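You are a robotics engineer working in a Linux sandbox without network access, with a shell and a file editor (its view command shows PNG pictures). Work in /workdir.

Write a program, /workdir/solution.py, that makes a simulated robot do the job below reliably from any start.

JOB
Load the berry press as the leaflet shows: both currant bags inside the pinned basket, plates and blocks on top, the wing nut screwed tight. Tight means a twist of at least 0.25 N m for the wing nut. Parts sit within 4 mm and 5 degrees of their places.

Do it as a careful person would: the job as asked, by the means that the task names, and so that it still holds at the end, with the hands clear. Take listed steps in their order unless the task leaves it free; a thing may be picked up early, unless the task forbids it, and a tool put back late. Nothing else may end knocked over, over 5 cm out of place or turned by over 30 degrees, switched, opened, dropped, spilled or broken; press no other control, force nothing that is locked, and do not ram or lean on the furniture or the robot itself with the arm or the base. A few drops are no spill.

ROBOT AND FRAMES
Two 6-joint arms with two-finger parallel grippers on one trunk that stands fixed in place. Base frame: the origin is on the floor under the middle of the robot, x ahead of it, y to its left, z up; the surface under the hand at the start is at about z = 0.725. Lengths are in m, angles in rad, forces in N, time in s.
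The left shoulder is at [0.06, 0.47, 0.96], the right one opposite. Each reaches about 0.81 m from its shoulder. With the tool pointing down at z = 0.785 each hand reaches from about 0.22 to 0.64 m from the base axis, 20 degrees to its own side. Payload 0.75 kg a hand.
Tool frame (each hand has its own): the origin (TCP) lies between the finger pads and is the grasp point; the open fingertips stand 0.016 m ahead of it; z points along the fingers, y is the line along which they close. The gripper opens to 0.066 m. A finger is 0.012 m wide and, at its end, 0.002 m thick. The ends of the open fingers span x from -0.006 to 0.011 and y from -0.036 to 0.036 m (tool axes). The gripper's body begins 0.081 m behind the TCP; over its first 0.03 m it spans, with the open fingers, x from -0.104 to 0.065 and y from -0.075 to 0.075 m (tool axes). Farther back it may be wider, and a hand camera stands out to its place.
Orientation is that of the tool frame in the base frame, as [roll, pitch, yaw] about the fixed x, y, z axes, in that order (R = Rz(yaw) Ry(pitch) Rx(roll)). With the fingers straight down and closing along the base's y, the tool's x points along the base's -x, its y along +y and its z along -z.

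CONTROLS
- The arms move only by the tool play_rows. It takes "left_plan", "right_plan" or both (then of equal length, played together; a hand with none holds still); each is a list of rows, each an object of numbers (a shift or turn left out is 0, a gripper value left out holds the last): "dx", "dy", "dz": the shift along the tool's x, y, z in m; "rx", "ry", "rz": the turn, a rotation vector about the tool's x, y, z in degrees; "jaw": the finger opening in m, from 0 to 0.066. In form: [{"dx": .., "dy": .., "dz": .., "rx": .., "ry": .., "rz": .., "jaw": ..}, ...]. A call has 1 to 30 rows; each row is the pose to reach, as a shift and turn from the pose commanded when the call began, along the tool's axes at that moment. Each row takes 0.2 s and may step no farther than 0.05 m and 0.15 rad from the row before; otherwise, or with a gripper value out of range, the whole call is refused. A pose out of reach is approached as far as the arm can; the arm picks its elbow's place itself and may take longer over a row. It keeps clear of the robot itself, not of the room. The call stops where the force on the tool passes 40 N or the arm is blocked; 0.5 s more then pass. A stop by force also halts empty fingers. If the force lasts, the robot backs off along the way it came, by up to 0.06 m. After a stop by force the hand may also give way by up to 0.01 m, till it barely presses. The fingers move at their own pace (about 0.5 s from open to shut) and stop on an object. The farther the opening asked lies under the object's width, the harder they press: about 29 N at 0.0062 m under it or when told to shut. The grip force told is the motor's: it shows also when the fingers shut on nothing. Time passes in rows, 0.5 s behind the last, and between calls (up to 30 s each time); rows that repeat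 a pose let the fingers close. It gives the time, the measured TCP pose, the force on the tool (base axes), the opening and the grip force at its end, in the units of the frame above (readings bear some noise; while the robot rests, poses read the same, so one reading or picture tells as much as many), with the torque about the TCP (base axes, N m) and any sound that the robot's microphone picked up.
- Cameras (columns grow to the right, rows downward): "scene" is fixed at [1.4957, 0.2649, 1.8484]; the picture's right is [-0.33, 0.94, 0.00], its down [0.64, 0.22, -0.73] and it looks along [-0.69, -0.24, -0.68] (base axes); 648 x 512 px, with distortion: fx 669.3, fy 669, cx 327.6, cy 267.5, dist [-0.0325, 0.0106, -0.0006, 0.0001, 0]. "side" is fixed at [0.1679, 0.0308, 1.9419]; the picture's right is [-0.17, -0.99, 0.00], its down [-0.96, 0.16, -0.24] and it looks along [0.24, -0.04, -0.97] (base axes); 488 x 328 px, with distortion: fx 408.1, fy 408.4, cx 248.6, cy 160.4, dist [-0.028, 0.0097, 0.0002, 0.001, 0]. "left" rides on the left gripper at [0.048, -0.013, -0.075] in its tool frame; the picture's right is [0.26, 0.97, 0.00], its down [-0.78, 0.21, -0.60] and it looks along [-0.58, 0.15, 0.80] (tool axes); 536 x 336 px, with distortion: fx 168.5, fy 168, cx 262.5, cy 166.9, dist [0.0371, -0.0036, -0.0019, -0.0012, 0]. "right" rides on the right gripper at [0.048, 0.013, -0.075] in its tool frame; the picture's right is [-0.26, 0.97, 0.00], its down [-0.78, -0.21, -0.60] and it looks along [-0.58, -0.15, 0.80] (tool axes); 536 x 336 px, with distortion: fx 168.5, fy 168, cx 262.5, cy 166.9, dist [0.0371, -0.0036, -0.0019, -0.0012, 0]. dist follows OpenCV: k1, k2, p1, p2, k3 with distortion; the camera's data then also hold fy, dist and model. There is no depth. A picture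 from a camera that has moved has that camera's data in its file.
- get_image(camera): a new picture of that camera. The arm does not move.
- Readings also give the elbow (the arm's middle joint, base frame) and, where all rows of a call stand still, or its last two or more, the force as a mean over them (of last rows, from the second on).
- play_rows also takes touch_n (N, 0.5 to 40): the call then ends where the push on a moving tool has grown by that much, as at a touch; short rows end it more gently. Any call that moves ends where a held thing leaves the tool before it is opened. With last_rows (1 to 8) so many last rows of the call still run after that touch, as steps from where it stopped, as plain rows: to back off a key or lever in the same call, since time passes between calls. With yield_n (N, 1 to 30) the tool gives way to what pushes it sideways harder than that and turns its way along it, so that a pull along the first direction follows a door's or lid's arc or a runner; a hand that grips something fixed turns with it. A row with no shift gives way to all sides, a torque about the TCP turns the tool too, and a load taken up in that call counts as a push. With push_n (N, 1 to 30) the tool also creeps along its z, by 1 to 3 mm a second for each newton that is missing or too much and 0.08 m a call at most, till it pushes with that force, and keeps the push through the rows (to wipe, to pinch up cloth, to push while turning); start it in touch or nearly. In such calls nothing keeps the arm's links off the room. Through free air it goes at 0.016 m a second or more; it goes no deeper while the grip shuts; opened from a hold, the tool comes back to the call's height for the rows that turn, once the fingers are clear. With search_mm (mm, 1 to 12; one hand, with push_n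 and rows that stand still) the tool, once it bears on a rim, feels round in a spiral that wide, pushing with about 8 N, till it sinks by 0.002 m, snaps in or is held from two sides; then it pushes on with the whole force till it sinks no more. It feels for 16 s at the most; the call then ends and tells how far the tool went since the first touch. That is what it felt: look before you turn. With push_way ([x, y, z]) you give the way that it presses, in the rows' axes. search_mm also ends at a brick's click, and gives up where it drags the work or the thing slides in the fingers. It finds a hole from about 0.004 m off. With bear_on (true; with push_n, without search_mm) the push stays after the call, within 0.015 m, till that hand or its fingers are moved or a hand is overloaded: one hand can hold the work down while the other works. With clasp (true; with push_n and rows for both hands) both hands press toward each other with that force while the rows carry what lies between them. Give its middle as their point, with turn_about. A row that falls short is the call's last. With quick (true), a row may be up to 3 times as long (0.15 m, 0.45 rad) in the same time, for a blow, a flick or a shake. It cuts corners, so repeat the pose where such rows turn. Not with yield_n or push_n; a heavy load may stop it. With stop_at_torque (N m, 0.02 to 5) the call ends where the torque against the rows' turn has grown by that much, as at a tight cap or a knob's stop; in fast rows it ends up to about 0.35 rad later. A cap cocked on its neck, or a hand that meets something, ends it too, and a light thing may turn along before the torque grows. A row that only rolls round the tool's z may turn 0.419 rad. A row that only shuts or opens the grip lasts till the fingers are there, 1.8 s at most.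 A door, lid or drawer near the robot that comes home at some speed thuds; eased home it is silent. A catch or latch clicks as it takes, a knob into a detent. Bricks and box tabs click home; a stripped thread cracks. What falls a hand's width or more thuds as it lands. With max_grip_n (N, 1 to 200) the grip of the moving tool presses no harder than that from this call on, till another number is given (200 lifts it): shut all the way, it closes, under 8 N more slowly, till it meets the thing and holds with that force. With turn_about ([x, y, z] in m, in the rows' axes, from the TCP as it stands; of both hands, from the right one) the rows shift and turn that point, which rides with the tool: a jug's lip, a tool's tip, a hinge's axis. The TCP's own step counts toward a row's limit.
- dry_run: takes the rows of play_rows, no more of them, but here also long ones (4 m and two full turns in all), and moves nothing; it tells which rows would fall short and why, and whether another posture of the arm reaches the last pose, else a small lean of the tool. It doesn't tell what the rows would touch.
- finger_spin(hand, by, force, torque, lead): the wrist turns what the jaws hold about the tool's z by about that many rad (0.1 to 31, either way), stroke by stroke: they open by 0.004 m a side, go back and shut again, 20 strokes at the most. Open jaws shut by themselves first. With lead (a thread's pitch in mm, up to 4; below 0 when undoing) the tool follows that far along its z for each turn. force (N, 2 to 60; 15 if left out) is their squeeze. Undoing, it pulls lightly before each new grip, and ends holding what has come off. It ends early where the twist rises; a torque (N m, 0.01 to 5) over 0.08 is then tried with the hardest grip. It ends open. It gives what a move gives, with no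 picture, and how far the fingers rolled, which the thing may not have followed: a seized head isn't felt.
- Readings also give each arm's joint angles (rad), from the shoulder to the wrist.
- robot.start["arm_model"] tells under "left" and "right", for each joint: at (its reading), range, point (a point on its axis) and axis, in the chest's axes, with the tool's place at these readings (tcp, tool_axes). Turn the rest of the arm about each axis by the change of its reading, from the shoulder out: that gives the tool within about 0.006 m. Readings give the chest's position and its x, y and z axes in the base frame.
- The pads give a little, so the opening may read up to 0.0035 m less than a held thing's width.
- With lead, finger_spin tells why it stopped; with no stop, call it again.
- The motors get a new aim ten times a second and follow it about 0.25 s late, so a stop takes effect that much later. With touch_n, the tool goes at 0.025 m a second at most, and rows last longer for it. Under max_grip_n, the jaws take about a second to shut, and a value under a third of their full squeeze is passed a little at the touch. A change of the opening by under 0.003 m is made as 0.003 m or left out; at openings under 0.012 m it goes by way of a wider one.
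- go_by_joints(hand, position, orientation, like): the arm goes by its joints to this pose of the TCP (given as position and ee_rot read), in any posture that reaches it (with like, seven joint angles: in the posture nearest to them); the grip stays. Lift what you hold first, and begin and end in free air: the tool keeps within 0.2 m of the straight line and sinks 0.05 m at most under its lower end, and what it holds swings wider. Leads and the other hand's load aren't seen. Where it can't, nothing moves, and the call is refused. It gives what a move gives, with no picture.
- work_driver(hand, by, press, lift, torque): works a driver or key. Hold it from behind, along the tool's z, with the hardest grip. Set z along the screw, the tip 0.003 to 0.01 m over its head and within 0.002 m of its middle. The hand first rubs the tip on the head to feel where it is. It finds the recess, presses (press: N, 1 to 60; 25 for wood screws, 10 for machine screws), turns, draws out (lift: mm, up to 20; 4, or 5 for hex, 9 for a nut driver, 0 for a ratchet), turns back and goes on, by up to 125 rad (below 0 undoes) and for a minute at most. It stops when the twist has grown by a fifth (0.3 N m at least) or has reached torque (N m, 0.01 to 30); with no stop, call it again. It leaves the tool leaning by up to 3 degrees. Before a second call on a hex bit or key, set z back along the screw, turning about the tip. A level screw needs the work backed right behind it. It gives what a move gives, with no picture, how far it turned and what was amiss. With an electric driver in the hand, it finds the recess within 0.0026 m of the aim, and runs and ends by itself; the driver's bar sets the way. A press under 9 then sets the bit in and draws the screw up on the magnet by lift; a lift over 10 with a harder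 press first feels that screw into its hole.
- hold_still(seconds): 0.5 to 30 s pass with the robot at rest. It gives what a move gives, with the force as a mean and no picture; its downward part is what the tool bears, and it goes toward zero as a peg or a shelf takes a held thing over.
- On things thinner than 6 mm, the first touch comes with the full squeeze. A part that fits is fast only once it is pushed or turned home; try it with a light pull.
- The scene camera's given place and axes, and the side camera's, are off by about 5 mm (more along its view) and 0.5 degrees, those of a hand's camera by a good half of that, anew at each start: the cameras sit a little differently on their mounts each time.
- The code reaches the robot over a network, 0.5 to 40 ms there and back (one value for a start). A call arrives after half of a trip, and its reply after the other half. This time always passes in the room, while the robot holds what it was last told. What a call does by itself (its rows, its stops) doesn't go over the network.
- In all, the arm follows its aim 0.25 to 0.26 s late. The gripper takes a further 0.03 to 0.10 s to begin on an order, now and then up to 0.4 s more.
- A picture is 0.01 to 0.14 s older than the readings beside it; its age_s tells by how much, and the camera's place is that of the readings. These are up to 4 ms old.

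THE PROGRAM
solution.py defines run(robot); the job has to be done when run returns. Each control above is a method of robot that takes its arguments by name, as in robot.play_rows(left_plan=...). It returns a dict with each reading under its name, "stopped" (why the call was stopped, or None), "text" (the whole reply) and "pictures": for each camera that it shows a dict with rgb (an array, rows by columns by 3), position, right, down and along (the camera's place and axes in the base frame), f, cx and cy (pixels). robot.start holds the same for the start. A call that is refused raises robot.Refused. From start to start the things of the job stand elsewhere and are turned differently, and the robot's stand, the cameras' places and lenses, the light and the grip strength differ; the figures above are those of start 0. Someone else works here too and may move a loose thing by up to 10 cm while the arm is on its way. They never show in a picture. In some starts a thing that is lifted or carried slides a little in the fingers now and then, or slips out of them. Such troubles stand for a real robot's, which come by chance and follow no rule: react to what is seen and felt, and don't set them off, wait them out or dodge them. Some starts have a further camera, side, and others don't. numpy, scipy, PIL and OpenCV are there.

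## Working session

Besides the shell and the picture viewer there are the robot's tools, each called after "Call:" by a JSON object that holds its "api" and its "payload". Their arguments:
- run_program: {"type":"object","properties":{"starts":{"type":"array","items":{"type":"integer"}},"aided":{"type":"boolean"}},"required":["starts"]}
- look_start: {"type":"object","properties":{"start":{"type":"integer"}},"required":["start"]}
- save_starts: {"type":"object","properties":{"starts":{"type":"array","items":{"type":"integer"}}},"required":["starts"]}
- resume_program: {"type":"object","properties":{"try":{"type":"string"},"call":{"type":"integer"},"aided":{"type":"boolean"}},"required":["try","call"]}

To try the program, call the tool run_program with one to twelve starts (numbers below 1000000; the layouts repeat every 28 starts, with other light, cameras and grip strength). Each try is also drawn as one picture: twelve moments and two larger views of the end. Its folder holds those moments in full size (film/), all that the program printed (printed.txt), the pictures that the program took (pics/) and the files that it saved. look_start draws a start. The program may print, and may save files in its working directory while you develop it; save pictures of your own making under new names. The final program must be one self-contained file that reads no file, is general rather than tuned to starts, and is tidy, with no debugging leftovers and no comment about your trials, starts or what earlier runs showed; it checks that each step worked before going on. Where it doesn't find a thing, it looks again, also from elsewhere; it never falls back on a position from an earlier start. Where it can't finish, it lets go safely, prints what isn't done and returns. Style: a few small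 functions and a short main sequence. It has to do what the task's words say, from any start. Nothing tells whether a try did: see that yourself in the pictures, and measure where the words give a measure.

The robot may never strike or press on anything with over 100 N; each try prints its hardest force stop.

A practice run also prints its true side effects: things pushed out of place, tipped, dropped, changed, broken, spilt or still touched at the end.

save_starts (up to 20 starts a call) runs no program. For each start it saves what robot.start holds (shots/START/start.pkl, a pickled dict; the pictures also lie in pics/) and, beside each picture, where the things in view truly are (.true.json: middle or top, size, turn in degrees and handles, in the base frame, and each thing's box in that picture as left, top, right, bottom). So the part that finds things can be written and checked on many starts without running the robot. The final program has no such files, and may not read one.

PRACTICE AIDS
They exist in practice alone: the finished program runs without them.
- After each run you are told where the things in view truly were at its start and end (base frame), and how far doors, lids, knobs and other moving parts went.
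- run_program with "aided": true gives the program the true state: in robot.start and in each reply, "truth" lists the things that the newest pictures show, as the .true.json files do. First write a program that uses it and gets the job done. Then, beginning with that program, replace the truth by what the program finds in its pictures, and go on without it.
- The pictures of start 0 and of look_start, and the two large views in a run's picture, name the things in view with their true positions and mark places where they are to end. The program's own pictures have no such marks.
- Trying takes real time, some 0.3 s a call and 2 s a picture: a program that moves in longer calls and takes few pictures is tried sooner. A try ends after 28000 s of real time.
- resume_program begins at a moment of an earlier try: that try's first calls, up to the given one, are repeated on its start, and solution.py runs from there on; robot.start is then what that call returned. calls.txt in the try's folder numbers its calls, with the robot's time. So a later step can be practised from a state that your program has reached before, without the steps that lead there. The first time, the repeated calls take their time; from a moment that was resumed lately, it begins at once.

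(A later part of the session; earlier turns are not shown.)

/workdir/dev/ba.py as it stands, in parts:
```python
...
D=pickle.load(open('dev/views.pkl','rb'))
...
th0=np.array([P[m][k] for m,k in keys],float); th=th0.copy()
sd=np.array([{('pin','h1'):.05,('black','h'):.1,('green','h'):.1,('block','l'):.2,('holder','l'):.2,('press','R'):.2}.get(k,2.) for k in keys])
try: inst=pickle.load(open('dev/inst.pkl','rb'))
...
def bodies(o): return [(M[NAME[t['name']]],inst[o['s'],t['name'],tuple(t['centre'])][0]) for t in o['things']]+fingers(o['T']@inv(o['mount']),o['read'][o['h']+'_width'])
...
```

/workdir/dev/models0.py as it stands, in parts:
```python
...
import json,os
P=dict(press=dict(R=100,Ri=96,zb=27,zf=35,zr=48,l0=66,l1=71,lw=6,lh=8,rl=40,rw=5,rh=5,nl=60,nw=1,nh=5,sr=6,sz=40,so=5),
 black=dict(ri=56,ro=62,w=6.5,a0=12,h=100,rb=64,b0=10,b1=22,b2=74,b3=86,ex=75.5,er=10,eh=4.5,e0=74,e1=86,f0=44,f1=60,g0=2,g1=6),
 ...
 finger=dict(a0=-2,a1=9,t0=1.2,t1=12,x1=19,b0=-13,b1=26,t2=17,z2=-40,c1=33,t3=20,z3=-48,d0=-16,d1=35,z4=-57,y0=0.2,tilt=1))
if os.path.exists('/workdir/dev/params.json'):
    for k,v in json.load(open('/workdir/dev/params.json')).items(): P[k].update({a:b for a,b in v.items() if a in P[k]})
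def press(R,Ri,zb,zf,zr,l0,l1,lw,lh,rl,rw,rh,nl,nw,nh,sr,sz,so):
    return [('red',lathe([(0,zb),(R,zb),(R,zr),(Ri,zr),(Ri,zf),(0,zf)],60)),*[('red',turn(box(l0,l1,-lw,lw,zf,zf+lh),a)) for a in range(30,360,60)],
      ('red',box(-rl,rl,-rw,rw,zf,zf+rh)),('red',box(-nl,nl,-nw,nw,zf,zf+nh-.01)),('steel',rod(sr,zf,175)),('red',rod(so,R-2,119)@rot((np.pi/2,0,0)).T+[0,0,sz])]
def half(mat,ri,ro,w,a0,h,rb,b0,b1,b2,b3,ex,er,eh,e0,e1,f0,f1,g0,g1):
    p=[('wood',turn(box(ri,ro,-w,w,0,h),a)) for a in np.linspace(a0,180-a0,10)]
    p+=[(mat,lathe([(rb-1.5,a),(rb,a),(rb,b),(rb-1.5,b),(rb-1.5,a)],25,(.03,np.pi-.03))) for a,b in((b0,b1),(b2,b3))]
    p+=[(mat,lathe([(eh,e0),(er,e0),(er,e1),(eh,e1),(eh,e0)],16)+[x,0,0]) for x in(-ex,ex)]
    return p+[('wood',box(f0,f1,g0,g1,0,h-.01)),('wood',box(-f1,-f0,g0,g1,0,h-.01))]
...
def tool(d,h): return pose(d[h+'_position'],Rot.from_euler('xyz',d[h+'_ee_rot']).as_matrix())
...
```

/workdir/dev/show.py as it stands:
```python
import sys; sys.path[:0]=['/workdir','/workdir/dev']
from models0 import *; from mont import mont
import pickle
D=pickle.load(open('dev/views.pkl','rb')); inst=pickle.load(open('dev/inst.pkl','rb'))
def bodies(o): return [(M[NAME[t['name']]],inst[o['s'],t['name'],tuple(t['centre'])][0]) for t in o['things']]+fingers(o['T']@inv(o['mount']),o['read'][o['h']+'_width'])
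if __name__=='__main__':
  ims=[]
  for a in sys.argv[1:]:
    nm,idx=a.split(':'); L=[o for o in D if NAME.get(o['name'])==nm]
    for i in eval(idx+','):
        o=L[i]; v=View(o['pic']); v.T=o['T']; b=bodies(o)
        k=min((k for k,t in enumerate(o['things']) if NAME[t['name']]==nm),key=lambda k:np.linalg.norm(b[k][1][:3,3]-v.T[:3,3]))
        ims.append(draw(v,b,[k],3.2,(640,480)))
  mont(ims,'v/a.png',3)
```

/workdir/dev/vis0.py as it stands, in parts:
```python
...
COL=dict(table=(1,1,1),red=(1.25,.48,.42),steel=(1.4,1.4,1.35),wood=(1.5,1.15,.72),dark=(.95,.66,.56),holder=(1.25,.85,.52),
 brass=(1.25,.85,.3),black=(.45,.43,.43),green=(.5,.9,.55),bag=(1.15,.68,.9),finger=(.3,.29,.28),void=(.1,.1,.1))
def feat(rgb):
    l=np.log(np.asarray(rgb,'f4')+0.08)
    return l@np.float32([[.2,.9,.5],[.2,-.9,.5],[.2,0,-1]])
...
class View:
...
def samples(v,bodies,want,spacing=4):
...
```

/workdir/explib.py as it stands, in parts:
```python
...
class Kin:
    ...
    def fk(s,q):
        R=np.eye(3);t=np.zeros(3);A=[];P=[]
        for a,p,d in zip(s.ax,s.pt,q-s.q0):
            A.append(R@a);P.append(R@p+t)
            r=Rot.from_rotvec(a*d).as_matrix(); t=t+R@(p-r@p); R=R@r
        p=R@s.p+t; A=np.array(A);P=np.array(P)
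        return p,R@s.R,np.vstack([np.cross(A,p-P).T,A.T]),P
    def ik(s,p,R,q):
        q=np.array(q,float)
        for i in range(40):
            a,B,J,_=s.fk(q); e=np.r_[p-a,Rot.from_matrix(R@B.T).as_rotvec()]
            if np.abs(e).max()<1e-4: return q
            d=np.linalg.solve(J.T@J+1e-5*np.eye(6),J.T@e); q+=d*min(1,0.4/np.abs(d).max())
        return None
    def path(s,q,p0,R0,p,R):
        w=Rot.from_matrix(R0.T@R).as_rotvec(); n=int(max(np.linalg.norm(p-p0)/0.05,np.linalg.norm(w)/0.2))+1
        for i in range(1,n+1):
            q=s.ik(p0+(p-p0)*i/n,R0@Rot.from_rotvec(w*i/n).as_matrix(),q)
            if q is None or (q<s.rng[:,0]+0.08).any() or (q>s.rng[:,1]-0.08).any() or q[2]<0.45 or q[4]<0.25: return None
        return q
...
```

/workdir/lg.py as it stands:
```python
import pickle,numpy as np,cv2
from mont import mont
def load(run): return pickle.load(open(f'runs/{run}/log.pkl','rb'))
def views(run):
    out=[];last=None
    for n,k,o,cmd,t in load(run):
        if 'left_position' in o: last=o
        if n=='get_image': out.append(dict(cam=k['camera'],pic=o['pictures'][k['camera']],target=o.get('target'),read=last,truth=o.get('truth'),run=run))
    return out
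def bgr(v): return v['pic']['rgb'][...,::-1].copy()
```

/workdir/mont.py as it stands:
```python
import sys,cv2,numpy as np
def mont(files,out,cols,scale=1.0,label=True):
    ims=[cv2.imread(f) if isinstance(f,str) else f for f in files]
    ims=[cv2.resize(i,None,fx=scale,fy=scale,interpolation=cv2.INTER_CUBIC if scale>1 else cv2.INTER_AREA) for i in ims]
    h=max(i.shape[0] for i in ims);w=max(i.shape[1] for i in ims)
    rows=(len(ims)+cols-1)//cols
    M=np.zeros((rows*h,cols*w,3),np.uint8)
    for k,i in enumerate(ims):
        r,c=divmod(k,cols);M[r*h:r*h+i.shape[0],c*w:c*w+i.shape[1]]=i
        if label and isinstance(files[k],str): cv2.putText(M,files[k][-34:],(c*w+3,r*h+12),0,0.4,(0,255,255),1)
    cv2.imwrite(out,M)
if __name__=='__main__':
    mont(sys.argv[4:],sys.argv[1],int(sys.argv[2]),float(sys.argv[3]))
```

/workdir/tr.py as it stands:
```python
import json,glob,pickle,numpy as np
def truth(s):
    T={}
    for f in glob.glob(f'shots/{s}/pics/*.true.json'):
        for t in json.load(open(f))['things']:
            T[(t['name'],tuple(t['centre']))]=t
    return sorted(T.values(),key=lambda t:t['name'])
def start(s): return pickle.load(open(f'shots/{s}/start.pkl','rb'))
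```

View /workdir/v/a.png

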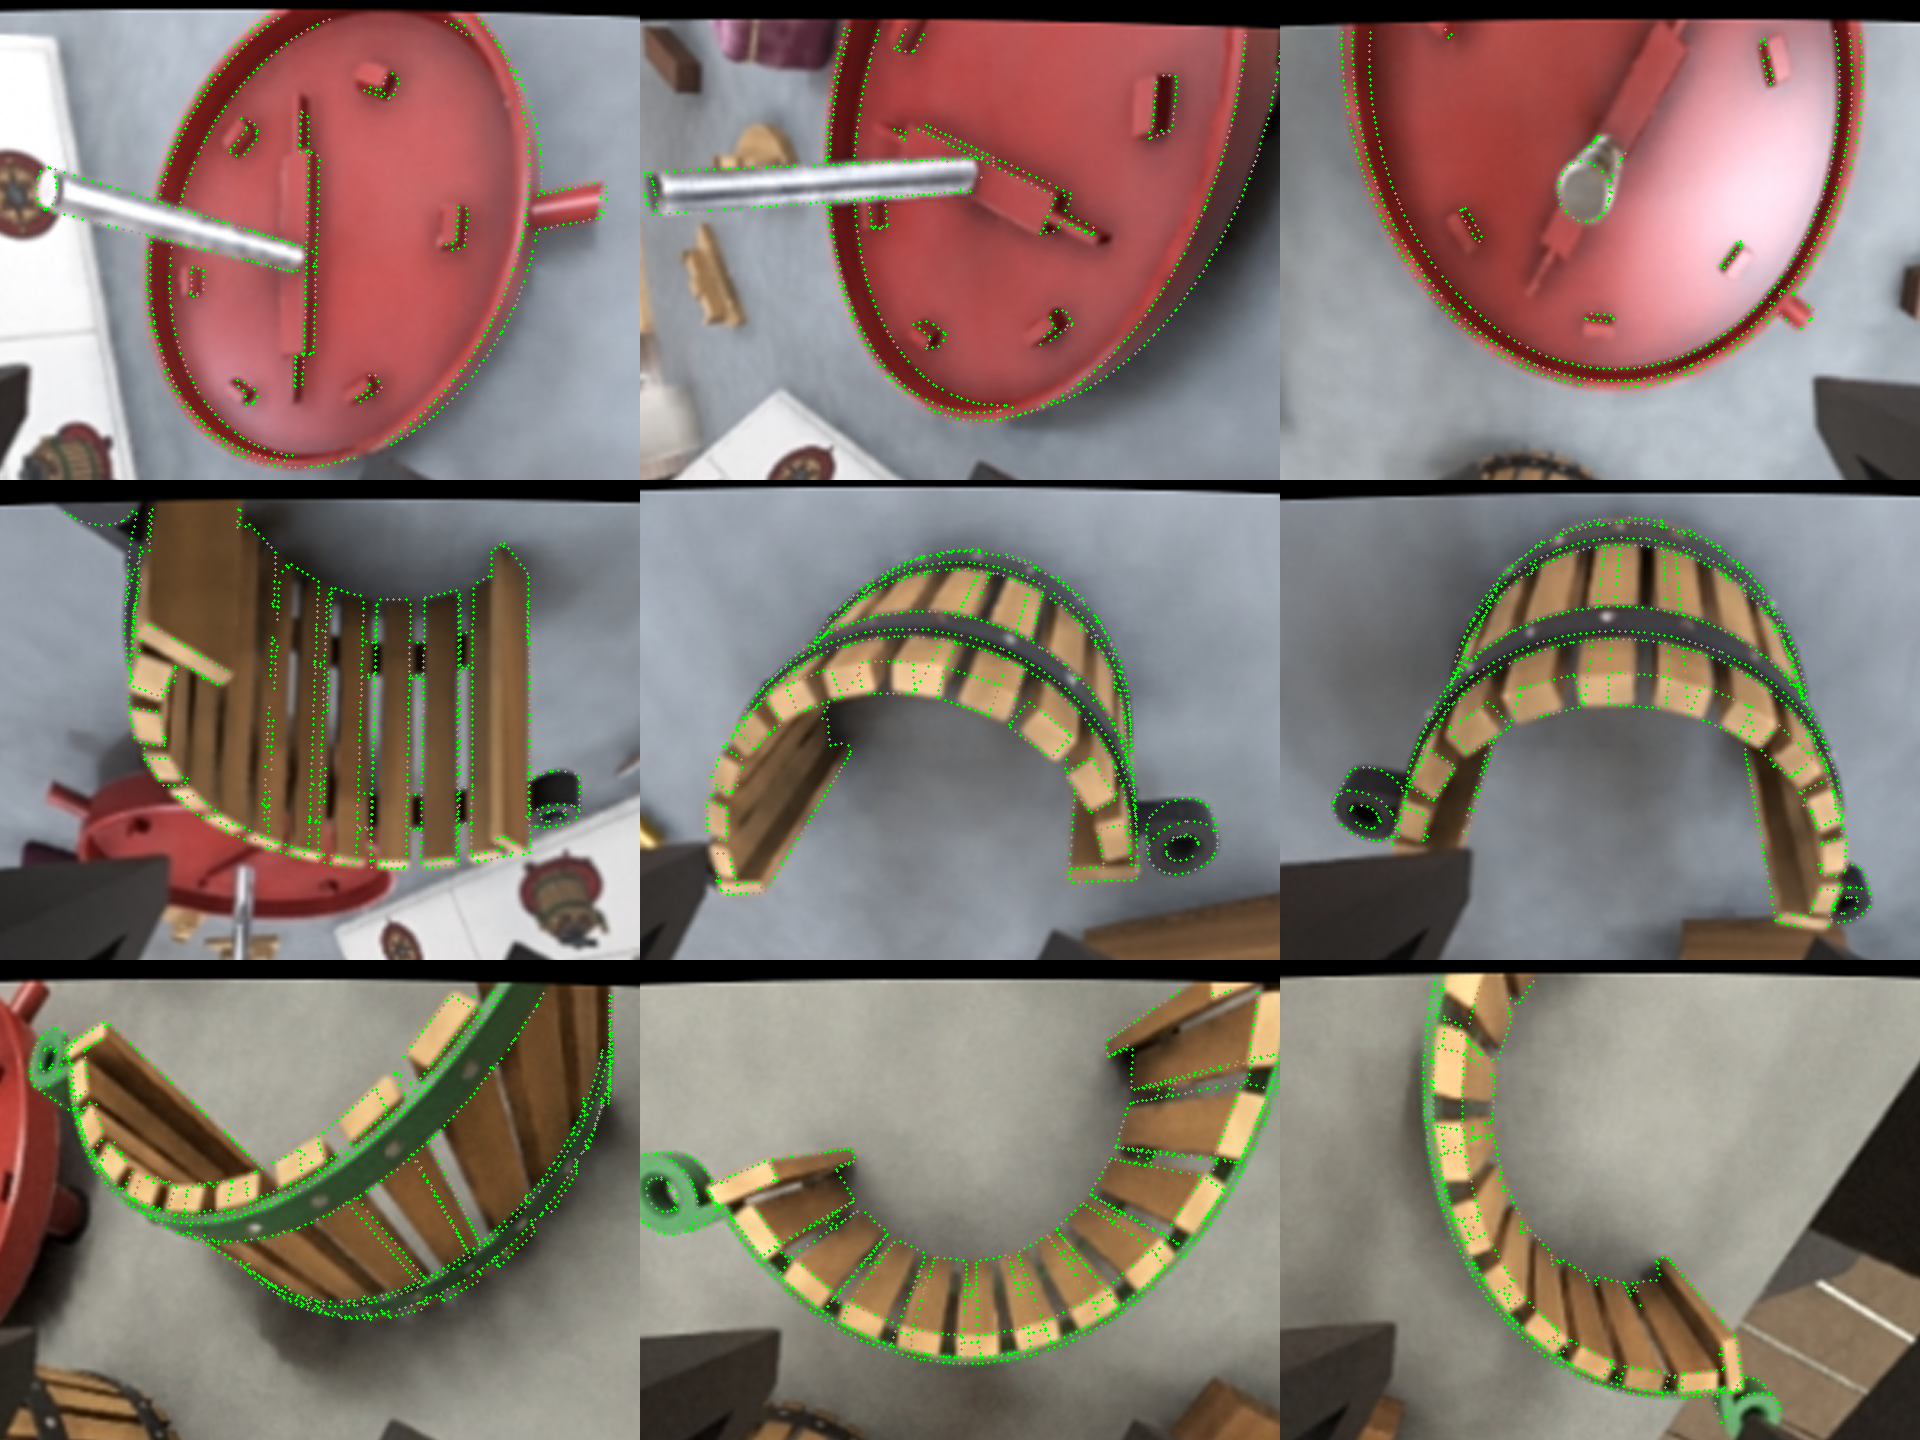

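```bash
cd /workdir; python3 - <<'E'
import json
s=open('dev/models0.py').read()
s=s.replace("np.linspace(a0,180-a0,10)","np.linspace(a0,180-a0,11)").replace("sz=40,so=5)","sz=40,so=5,Rb=98,Rf=95)").replace("sr,sz,so):","sr,sz,so,Rb,Rf):").replace("(0,zb),(R,zb),(R,zr),(Ri,zr),(Ri,zf),(0,zf)","(0,zb),(Rb,zb),(R,zr),(Ri,zr),(Rf,zf),(0,zf)")
open('dev/models0.py','w').write(s)
j=json.load(open('dev/params.json')); j['pin'].update(sr=3,tr=1); j['press'].update(nw=1.2,zb=28,zf=34); j['bag'].update(h=70,z2=66,s1=88)
for k in('black','green'): j[k].update(w=6,a0=12)
json.dump(j,open('dev/params.json','w'))
s=open('dev/ba.py').read()
s=s.replace("{('pin','h1'):.05,","{('pin','sr'):.02,('pin','tr'):.02,('press','nw'):.05,('pin','h1'):.05,")
open('dev/ba.py','w').write(s)
E
cat > dev/cols.py <<'E'
from show import *
acc={}
for o in D[::2]:
    v=View(o['pic']); v.T=o['T']; b=bodies(o); samples(v,b,[]); ids=v.syn[1]
    up=np.r_[1,np.concatenate([m.n@T[2,:3] for m,T in b])]; mat=np.concatenate([[0]]+[m.mat for m,T in b])
    lab=(mat*2+(up>.7))[ids].astype('u1'); k=np.ones((5,5)); core=(cv2.erode(lab,k)==cv2.dilate(lab,k))&v.valid
    near=cv2.dilate(((ids>0)&(mat[ids]!=10)).astype('u1'),np.ones((15,15)))>0
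    for l in np.unique(lab):
        m=core&(lab==l)&((l>1)|near)
        if m.sum()>15: acc.setdefault(l,[]).append(np.median(v.lin[m],0))
for l in sorted(acc): A=np.array(acc[l]); print(list(COL)[l//2],'top' if l%2 else 'side',len(A),np.median(A,0).round(2),'feat',np.median(feat(A),0).round(2),feat(A).std(0).round(2))
E
export OMP_NUM_THREADS=1 OPENBLAS_NUM_THREADS=1; (cd dev; cd ..; python3 dev/cols.py) & python3 dev/ba.py "[(6,2),(5,1.5),(4,1.2),(3,1),(3,1),(3,.8),(3,.8),(3,.8)]" | tail -10; python3 dev/show.py bag:0,3,9 plate:0,3,9 nut:1,10 pin:0
```

```text
table top 150 [0.91 0.93 0.93] feat [ 0.   -0.01 -0.02] [0.05 0.02 0.03]
red side 77 [0.7  0.25 0.23] feat [-0.49  0.83  0.57] [0.12 0.2  0.14]
red top 87 [1.19 0.53 0.51] feat [-0.16  0.65  0.4 ] [0.1  0.1  0.08]
steel side 57 [1.25 1.23 1.24] feat [ 0.17  0.01 -0.01] [0.14 0.02 0.04]
steel top 22 [1.29 1.24 1.24] feat [0.18 0.03 0.  ] [0.12 0.04 0.06]
wood side 111 [0.9  0.67 0.44] feat [-0.19  0.24  0.49] [0.08 0.02 0.04]
wood top 100 [1.37 1.1  0.79] feat [0.08 0.19 0.4 ] [0.1  0.03 0.05]
dark side 52 [0.41 0.3  0.25] feat [-0.56  0.23  0.28] [0.06 0.03 0.04]
dark top 60 [0.87 0.66 0.56] feat [-0.16  0.23  0.26] [0.07 0.03 0.04]
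holder side 37 [0.74 0.53 0.35] feat [-0.31  0.27  0.49] [0.12 0.02 0.04]
holder top 51 [1.17 0.9  0.63] feat [-0.03  0.24  0.47] [0.07 0.03 0.06]
brass side 14 [0.84 0.6  0.26] feat [-0.31  0.25  0.8 ] [0.08 0.03 0.07]
brass top 23 [1.39 1.08 0.56] feat [0.01 0.21 0.74] [0.19 0.08 0.25]
black side 56 [0.28 0.27 0.26] feat [-0.63  0.04  0.05] [0.08 0.03 0.05]
black top 39 [0.5  0.49 0.51] feat [-0.33  0.01 -0.02] [0.1  0.02 0.03]
green side 27 [0.4  0.62 0.4 ] feat [-0.36 -0.37  0.19] [0.12 0.1  0.06]
green top 10 [0.72 1.18 0.85] feat [-0.01 -0.39  0.08] [0.12 0.06 0.04]
bag side 80 [0.74 0.47 0.54] feat [-0.26  0.36  0.09] [0.08 0.06 0.03]
bag top 66 [1.36 1.04 1.17] feat [0.14 0.24 0.02] [0.06 0.02 0.02]
finger side 150 [0.31 0.28 0.27] feat [-0.6   0.07  0.09] [0.06 0.02 0.03]
finger top 48 [0.45 0.43 0.41] feat [-0.41  0.04  0.04] [0.09 0.02 0.04]
void side 10 [0.07 0.07 0.07] feat [-1.12  0.02  0.02] [0.12 0.06 0.09]
7 0.645 0.41
press {'R': 99.6, 'Ri': 96.3, 'zb': 28.3, 'zf': 33.6, 'zr': 47.8, 'l0': 67.5, 'l1': 74.9, 'lw': 6.9, 'lh': 9.1, 'rl': 44.3, 'rw': 6.7, 'rh': 8.1, 'nl': 66.9, 'nw': 1.2, 'nh': 6.5, 'sr': 5.6, 'sz': 33.0, 'so': 5.7, 'Rb': 98.2, 'Rf': 94.0}
black {'ri': 57.0, 'ro': 63.3, 'w': 5.5, 'a0': 13.9, 'h': 99.8, 'rb': 65.2, 'b0': 11.9, 'b1': 25.1, 'b2': 71.8, 'b3': 84.8, 'ex': 76.9, 'er': 8.5, 'eh': 3.9, 'e0': 72.3, 'e1': 83.9, 'f0': 48.2, 'f1': 64.9, 'g0': 2.0, 'g1': 6.2}
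green {'ri': 57.0, 'ro': 63.1, 'w': 5.6, 'a0': 13.9, 'h': 99.9, 'rb': 65.3, 'b0': 12.1, 'b1': 25.3, 'b2': 86.0, 'b3': 98.7, 'ex': 77.0, 'er': 8.6, 'eh': 3.6, 'e0': 86.4, 'e1': 97.8, 'f0': 48.2, 'f1': 64.9, 'g0': 2.0, 'g1': 6.2}
plate {'R': 55.2, 'y0': 7.3, 't': 11.3, 'cl': 37.8, 'c0': 21.9, 'c1': 35.7, 'ch': 27.6, 'bl': 8.8, 'e0': 33.1, 'top': 33.4}
bag {'R': 54.0, 'y0': 9.0, 'h': 67.9, 's0': 92.3, 's1': 94.8, 's2': 96.8, 'z0': 7.7, 'z1': 57.7, 'z2': 65.9, 's3': 95.3, 'sx': 52.1}
block {'w': 11.0, 'l': 39.9, 'h': 23.6}
pin {'r': 7.7, 'h0': 40.3, 'h1': 62.0, 'sr': 3.0, 'tz': 8.9, 'tr': 1.0, 'ch': 1.8}
nut {'R': 27.1, 'z0': 6.2, 'r1': 16.8, 'z1': 11.0, 'r2': 14.8, 'z2': 37.5, 'r3': 13.4, 'top': 39.3, 'hole': 6.2, 'wl': 44.5, 'ww': 4.1, 'w0': 21.3, 'w1': 35.6}
holder {'l': 45.0, 'w': 25.0, 'h': 34.0}
```

View /workdir/v/a.png

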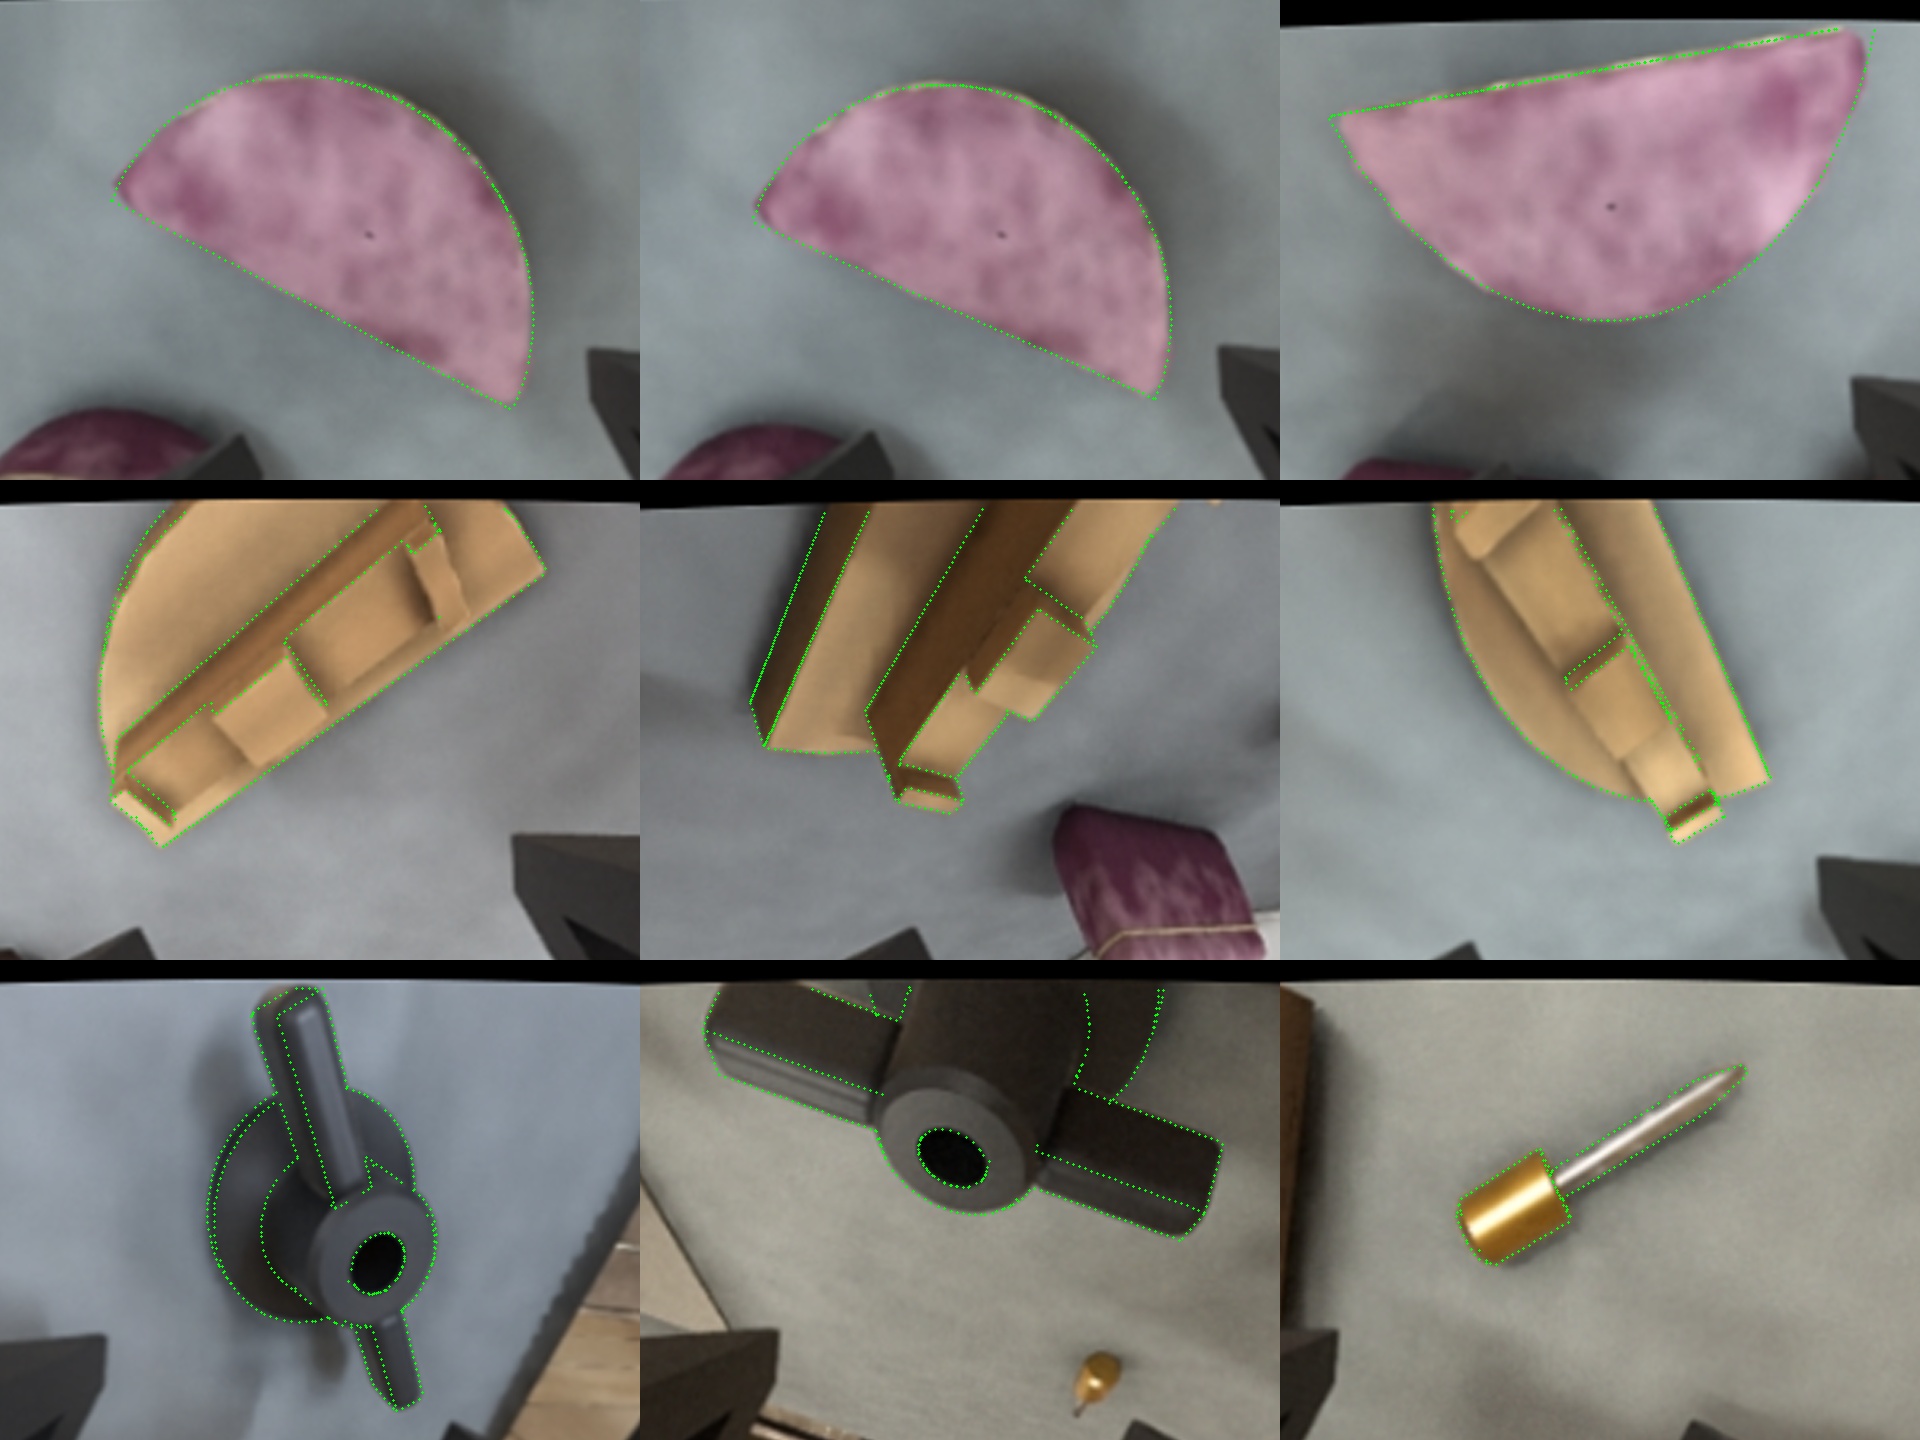

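```bash
cd /workdir; cat > dev/err.py <<'E'
from show import *
from explib import Kin
from tr import start
np.set_printoptions(suppress=True,linewidth=200,precision=2)
for r in('009_start12','009_start22'):
  for h in('left','right'):
    L=[o for o in D if o['run']==r and o['h']==h]
    K=Kin(start(L[0]['s']),h)
    E=[]
    for o in L:
        Tt=o['T']@inv(o['mount']); Tr=tool(o['read'],h); e=gap(Tt,Tr); q=np.array(o['read'][h+'_joint angles'])[[0,1,3,4,5,6]]
        p,R,J,_=K.fk(q); sd=np.sqrt(np.diag(inv(o['H'])))
        E.append(np.r_[q,e[:3]*1e3,e[3:]*57.3,np.linalg.solve(J,e)*57.3,np.linalg.norm(sd[:3])*1e3,np.linalg.norm(p-Tr[:3,3])*1e3])
    E=np.array(E); print(r,h,'mean',E.mean(0)[6:],'\n sd',E.std(0)[6:])
    if r[-2:]=='12' and h=='left': print(E[:22].round(1))
E
python3 dev/err.py; python3 - <<'E'
import sys; sys.path[:0]=['/workdir']
from lg import *; from explib import *; from tr import start
np.set_printoptions(suppress=True,linewidth=200,precision=2)
for r in('009_start12','009_start22'):
  for h in('left','right'):
    K=Kin(start(int(r[9:])),h); prev=None; A=[]
    for n,k,o,cmd,t in load(r):
        if n=='play_rows' and h+'_plan' in k:
            q=np.array(o[h+'_joint angles'])[[0,1,3,4,5,6]]; qc=K.ik(*cmd[h],q)
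            if prev is not None and qc is not None: A.append(np.r_[qc-prev,qc-q])
            prev=qc
    A=np.array(A)*57.3
    print(r,h)
    for j in range(6):
        a=A[A[:,j]>8,6+j]; b=A[A[:,j]<-8,6+j]; print('  j',j,'up',np.percentile(a,[10,50,90]),'down',np.percentile(b,[10,50,90]))
E
```

```text
009_start12 left mean [ 0.69 -0.92  1.13  0.5  -0.68 -3.96  0.09  0.11 -0.4  -0.12  0.1  -4.1   3.09  0.45] 
 sd [1.1  0.88 0.66 0.96 1.33 0.5  0.33 0.58 1.02 0.85 1.   0.83 2.05 0.2 ]
[[ 0.3  0.1  2.1 -0.8  0.7  1.1  3.4 -1.3 -0.5  2.4  1.7 -3.2  0.2  0.9 -1.2  0.4  0.9 -4.6 12.4  0.5]
 [ 0.6  0.4  1.4 -0.   0.7  0.2  1.  -1.5  1.6  2.5 -1.6 -3.   0.4  0.2 -0.6 -1.5  0.4 -2.7  1.6  0.4]
 [ 0.3  0.2  1.8  0.   1.1 -0.4  1.2 -1.   0.4  0.1 -0.8 -4.2  0.2 -0.2  0.1 -0.3 -0.6 -3.9  2.8  0.2]
 [ 0.9  0.5  1.1  0.   1.5 -2.9  0.1 -0.7  0.9 -0.9  0.7 -4.4 -0.4 -0.1 -0.1  1.1 -0.1 -4.9  2.3  0.2]
 [ 0.7  0.1  1.8  0.   1.2 -0.6  0.1 -2.3  1.1 -0.3 -0.7 -4.3  0.4 -0.2  0.  -0.3 -0.5 -3.8  2.   0.5]
 [ 0.3 -0.1  2.1 -0.   0.8  1.3  2.1  0.3  2.   1.4  0.4 -3.9 -0.2  0.5 -1.2  0.1  1.4 -4.4  4.3  0.6]
 [ 0.1 -0.2  2.3  0.7  0.8  0.1  1.9  1.   2.7  1.9 -1.9 -3.3  0.2 -0.  -0.8 -1.3  0.4 -2.8  3.2  0.4]
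 [ 1.   0.4  1.4  0.   0.8 -0.2 -1.8 -1.4  0.6  1.3 -3.  -3.   0.7 -0.3  0.6 -1.9 -0.9 -2.4  4.9  0.2]
 [ 0.3  0.   1.9 -0.2  0.7  0.3  1.2 -0.9  2.2  2.8 -0.3 -3.1  0.5  0.2 -0.7 -1.4  0.7 -2.7  4.7  0.5]
 [ 0.2  0.6  0.9  0.3  1.6  0.2  1.8 -1.   0.9  0.3 -1.5 -4.2  0.2  0.6 -1.3 -0.4  0.6 -4.1  3.   1.1]
 [ 0.3 -0.   2.2  0.   1.   1.3  2.5 -0.6  1.5  0.3  0.7 -4.3 -0.1  0.7 -1.2  0.   1.3 -4.4  1.7  0.6]
 [ 0.8  0.3  1.4  0.   1.4 -1.  -0.6 -1.8  0.8 -0.6 -0.6 -4.3  0.2 -0.5  0.6  0.  -1.  -4.1  2.3  0.5]
 [ 0.6  0.8  0.6  0.   1.8  1.3  1.3 -0.9  0.5  0.3  0.5 -4.5 -0.   1.8 -3.4  0.1  2.3 -4.5  2.8  0.5]
 [ 0.6  0.2  1.6 -0.3  1.3  2.5  0.9 -0.3  1.2  0.4  1.8 -4.1 -0.4  0.4 -1.   1.   0.9 -5.3  3.   0.2]
 [ 0.7  0.4  1.3  0.   1.4 -0.4 -0.1 -1.9  0.7 -0.1 -0.7 -4.3  0.3 -0.2  0.2 -0.4 -0.6 -3.9  1.6  0.3]
 [ 0.6  0.3  1.5  0.   1.4  1.5  1.6 -1.7  1.5  0.4  0.8 -4.2  0.   1.  -1.7  0.1  1.6 -4.1  3.4  0.3]
 [ 0.1  0.3  1.5  0.   1.3 -1.   0.9 -0.4  1.  -0.1 -1.  -4.4  0.  -0.4  0.5 -0.  -0.9 -4.3  4.7  0.2]
 [ 0.9  0.5  1.1  0.1  1.3  0.9  0.8 -1.7  1.   0.8 -1.3 -4.1  0.2  0.7 -1.4 -0.4  1.  -4.   2.6  0.7]
 [ 0.4  0.6  1.  -0.   1.2  2.3  0.4  0.5 -0.2  0.8  0.3 -4.4 -0.4  0.4 -0.7  0.9  0.7 -5.   2.4  0.3]
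 [ 0.1 -0.   2.   0.   1.2  0.2  1.7 -0.3  2.1  0.5 -0.2 -4.3  0.4  0.1 -0.6 -0.6  0.4 -3.7  4.1  0.4]
 [ 0.7  0.5  1.2  0.   1.4 -0.4 -0.1 -2.3  0.2 -0.1 -0.7 -4.4  0.4 -0.1  0.1 -0.4 -0.6 -4.   1.4  0.7]
 [ 0.8  0.2  1.6 -0.3  1.4  2.8  0.8 -1.1  0.7  0.4  2.  -4.  -0.4  0.5 -1.   1.1  0.8 -5.1  3.4  0.4]]
009_start12 right mean [ 2.11  2.67  0.94 -2.98 -1.89 -0.35  1.72  0.43 -0.81 -4.49  0.21  3.43  5.58  0.5 ] 
 sd [2.63 2.87 4.01 0.96 1.11 0.85 0.45 0.56 0.89 0.95 0.77 1.06 4.67 0.22]
009_start22 left mean [ 1.06  0.04 -0.44  3.84 -1.02 -2.12  1.46  0.87 -1.56 -4.28  1.64  0.48  4.13  0.53] 
 sd [3.22 3.05 3.29 0.65 1.05 0.81 0.6  0.62 1.08 0.86 0.74 1.08 3.21 0.22]
009_start22 right mean [-1.91  1.15  4.07  3.21 -0.03  1.77 -1.04 -1.72  1.99  3.54 -2.17 -3.84  4.35  0.51] 
 sd [3.01 3.39 4.41 1.22 1.75 0.91 0.4  0.71 1.33 0.93 1.07 0.98 3.04 0.22]
009_start12 left
  j 0 up [0.17 0.27 0.62] down [-0.22 -0.    0.37]
  j 1 up [0.6  0.91 1.26] down [-1.09 -0.8  -0.49]
  j 2 up [-0.31  0.09  0.3 ] down [-1.41 -1.01 -0.57]
  j 3 up [-0.75 -0.2   0.08] down [-1.19 -0.74 -0.29]
  j 4 up [0.24 0.66 0.88] down [-0.34 -0.01  0.29]
  j 5 up [0.31 0.66 1.38] down [-0.5  -0.08  0.68]
009_start12 right
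  j 0 up [0.05 0.14 0.25] down [-0.34 -0.12  0.01]
  j 1 up [0.44 0.7  1.01] down [-1.48 -1.15 -0.37]
  j 2 up [-0.71  0.54  0.9 ] down [-1.33 -0.66 -0.36]
  j 3 up [-0.59 -0.05  0.46] down [-1.16 -0.46  0.06]
  j 4 up [0.04 0.38 0.87] down [-0.76 -0.25  0.2 ]
  j 5 up [-0.07  0.39  0.95] down [-0.61 -0.29  0.02]
009_start22 left
  j 0 up [0.22 0.33 0.51] down [-0.05  0.1   0.36]
  j 1 up [0.39 0.86 1.1 ] down [-1.24 -1.07 -0.69]
  j 2 up [-0.22  0.09  0.33] down [-1.33 -0.74 -0.38]
  j 3 up [-0.89 -0.54 -0.19] down [-1.73 -1.03 -0.5 ]
  j 4 up [0.16 0.47 0.86] down [-0.57 -0.16  0.37]
  j 5 up [0.39 0.7  1.45] down [-0.13  0.09  0.59]
009_start22 right
  j 0 up [0.   0.06 0.19] down [-0.31 -0.18  0.08]
  j 1 up [0.32 0.59 0.82] down [-1.47 -0.92 -0.35]
  j 2 up [-0.43  0.42  0.79] down [-1.18 -0.62  0.02]
  j 3 up [-0.31  0.19  0.6 ] down [-0.74 -0.35  0.26]
  j 4 up [-0.46  0.32  0.61] down [-0.67 -0.34  0.23]
  j 5 up [0.04 0.29 0.69] down [-0.44 -0.2   0.12]
```

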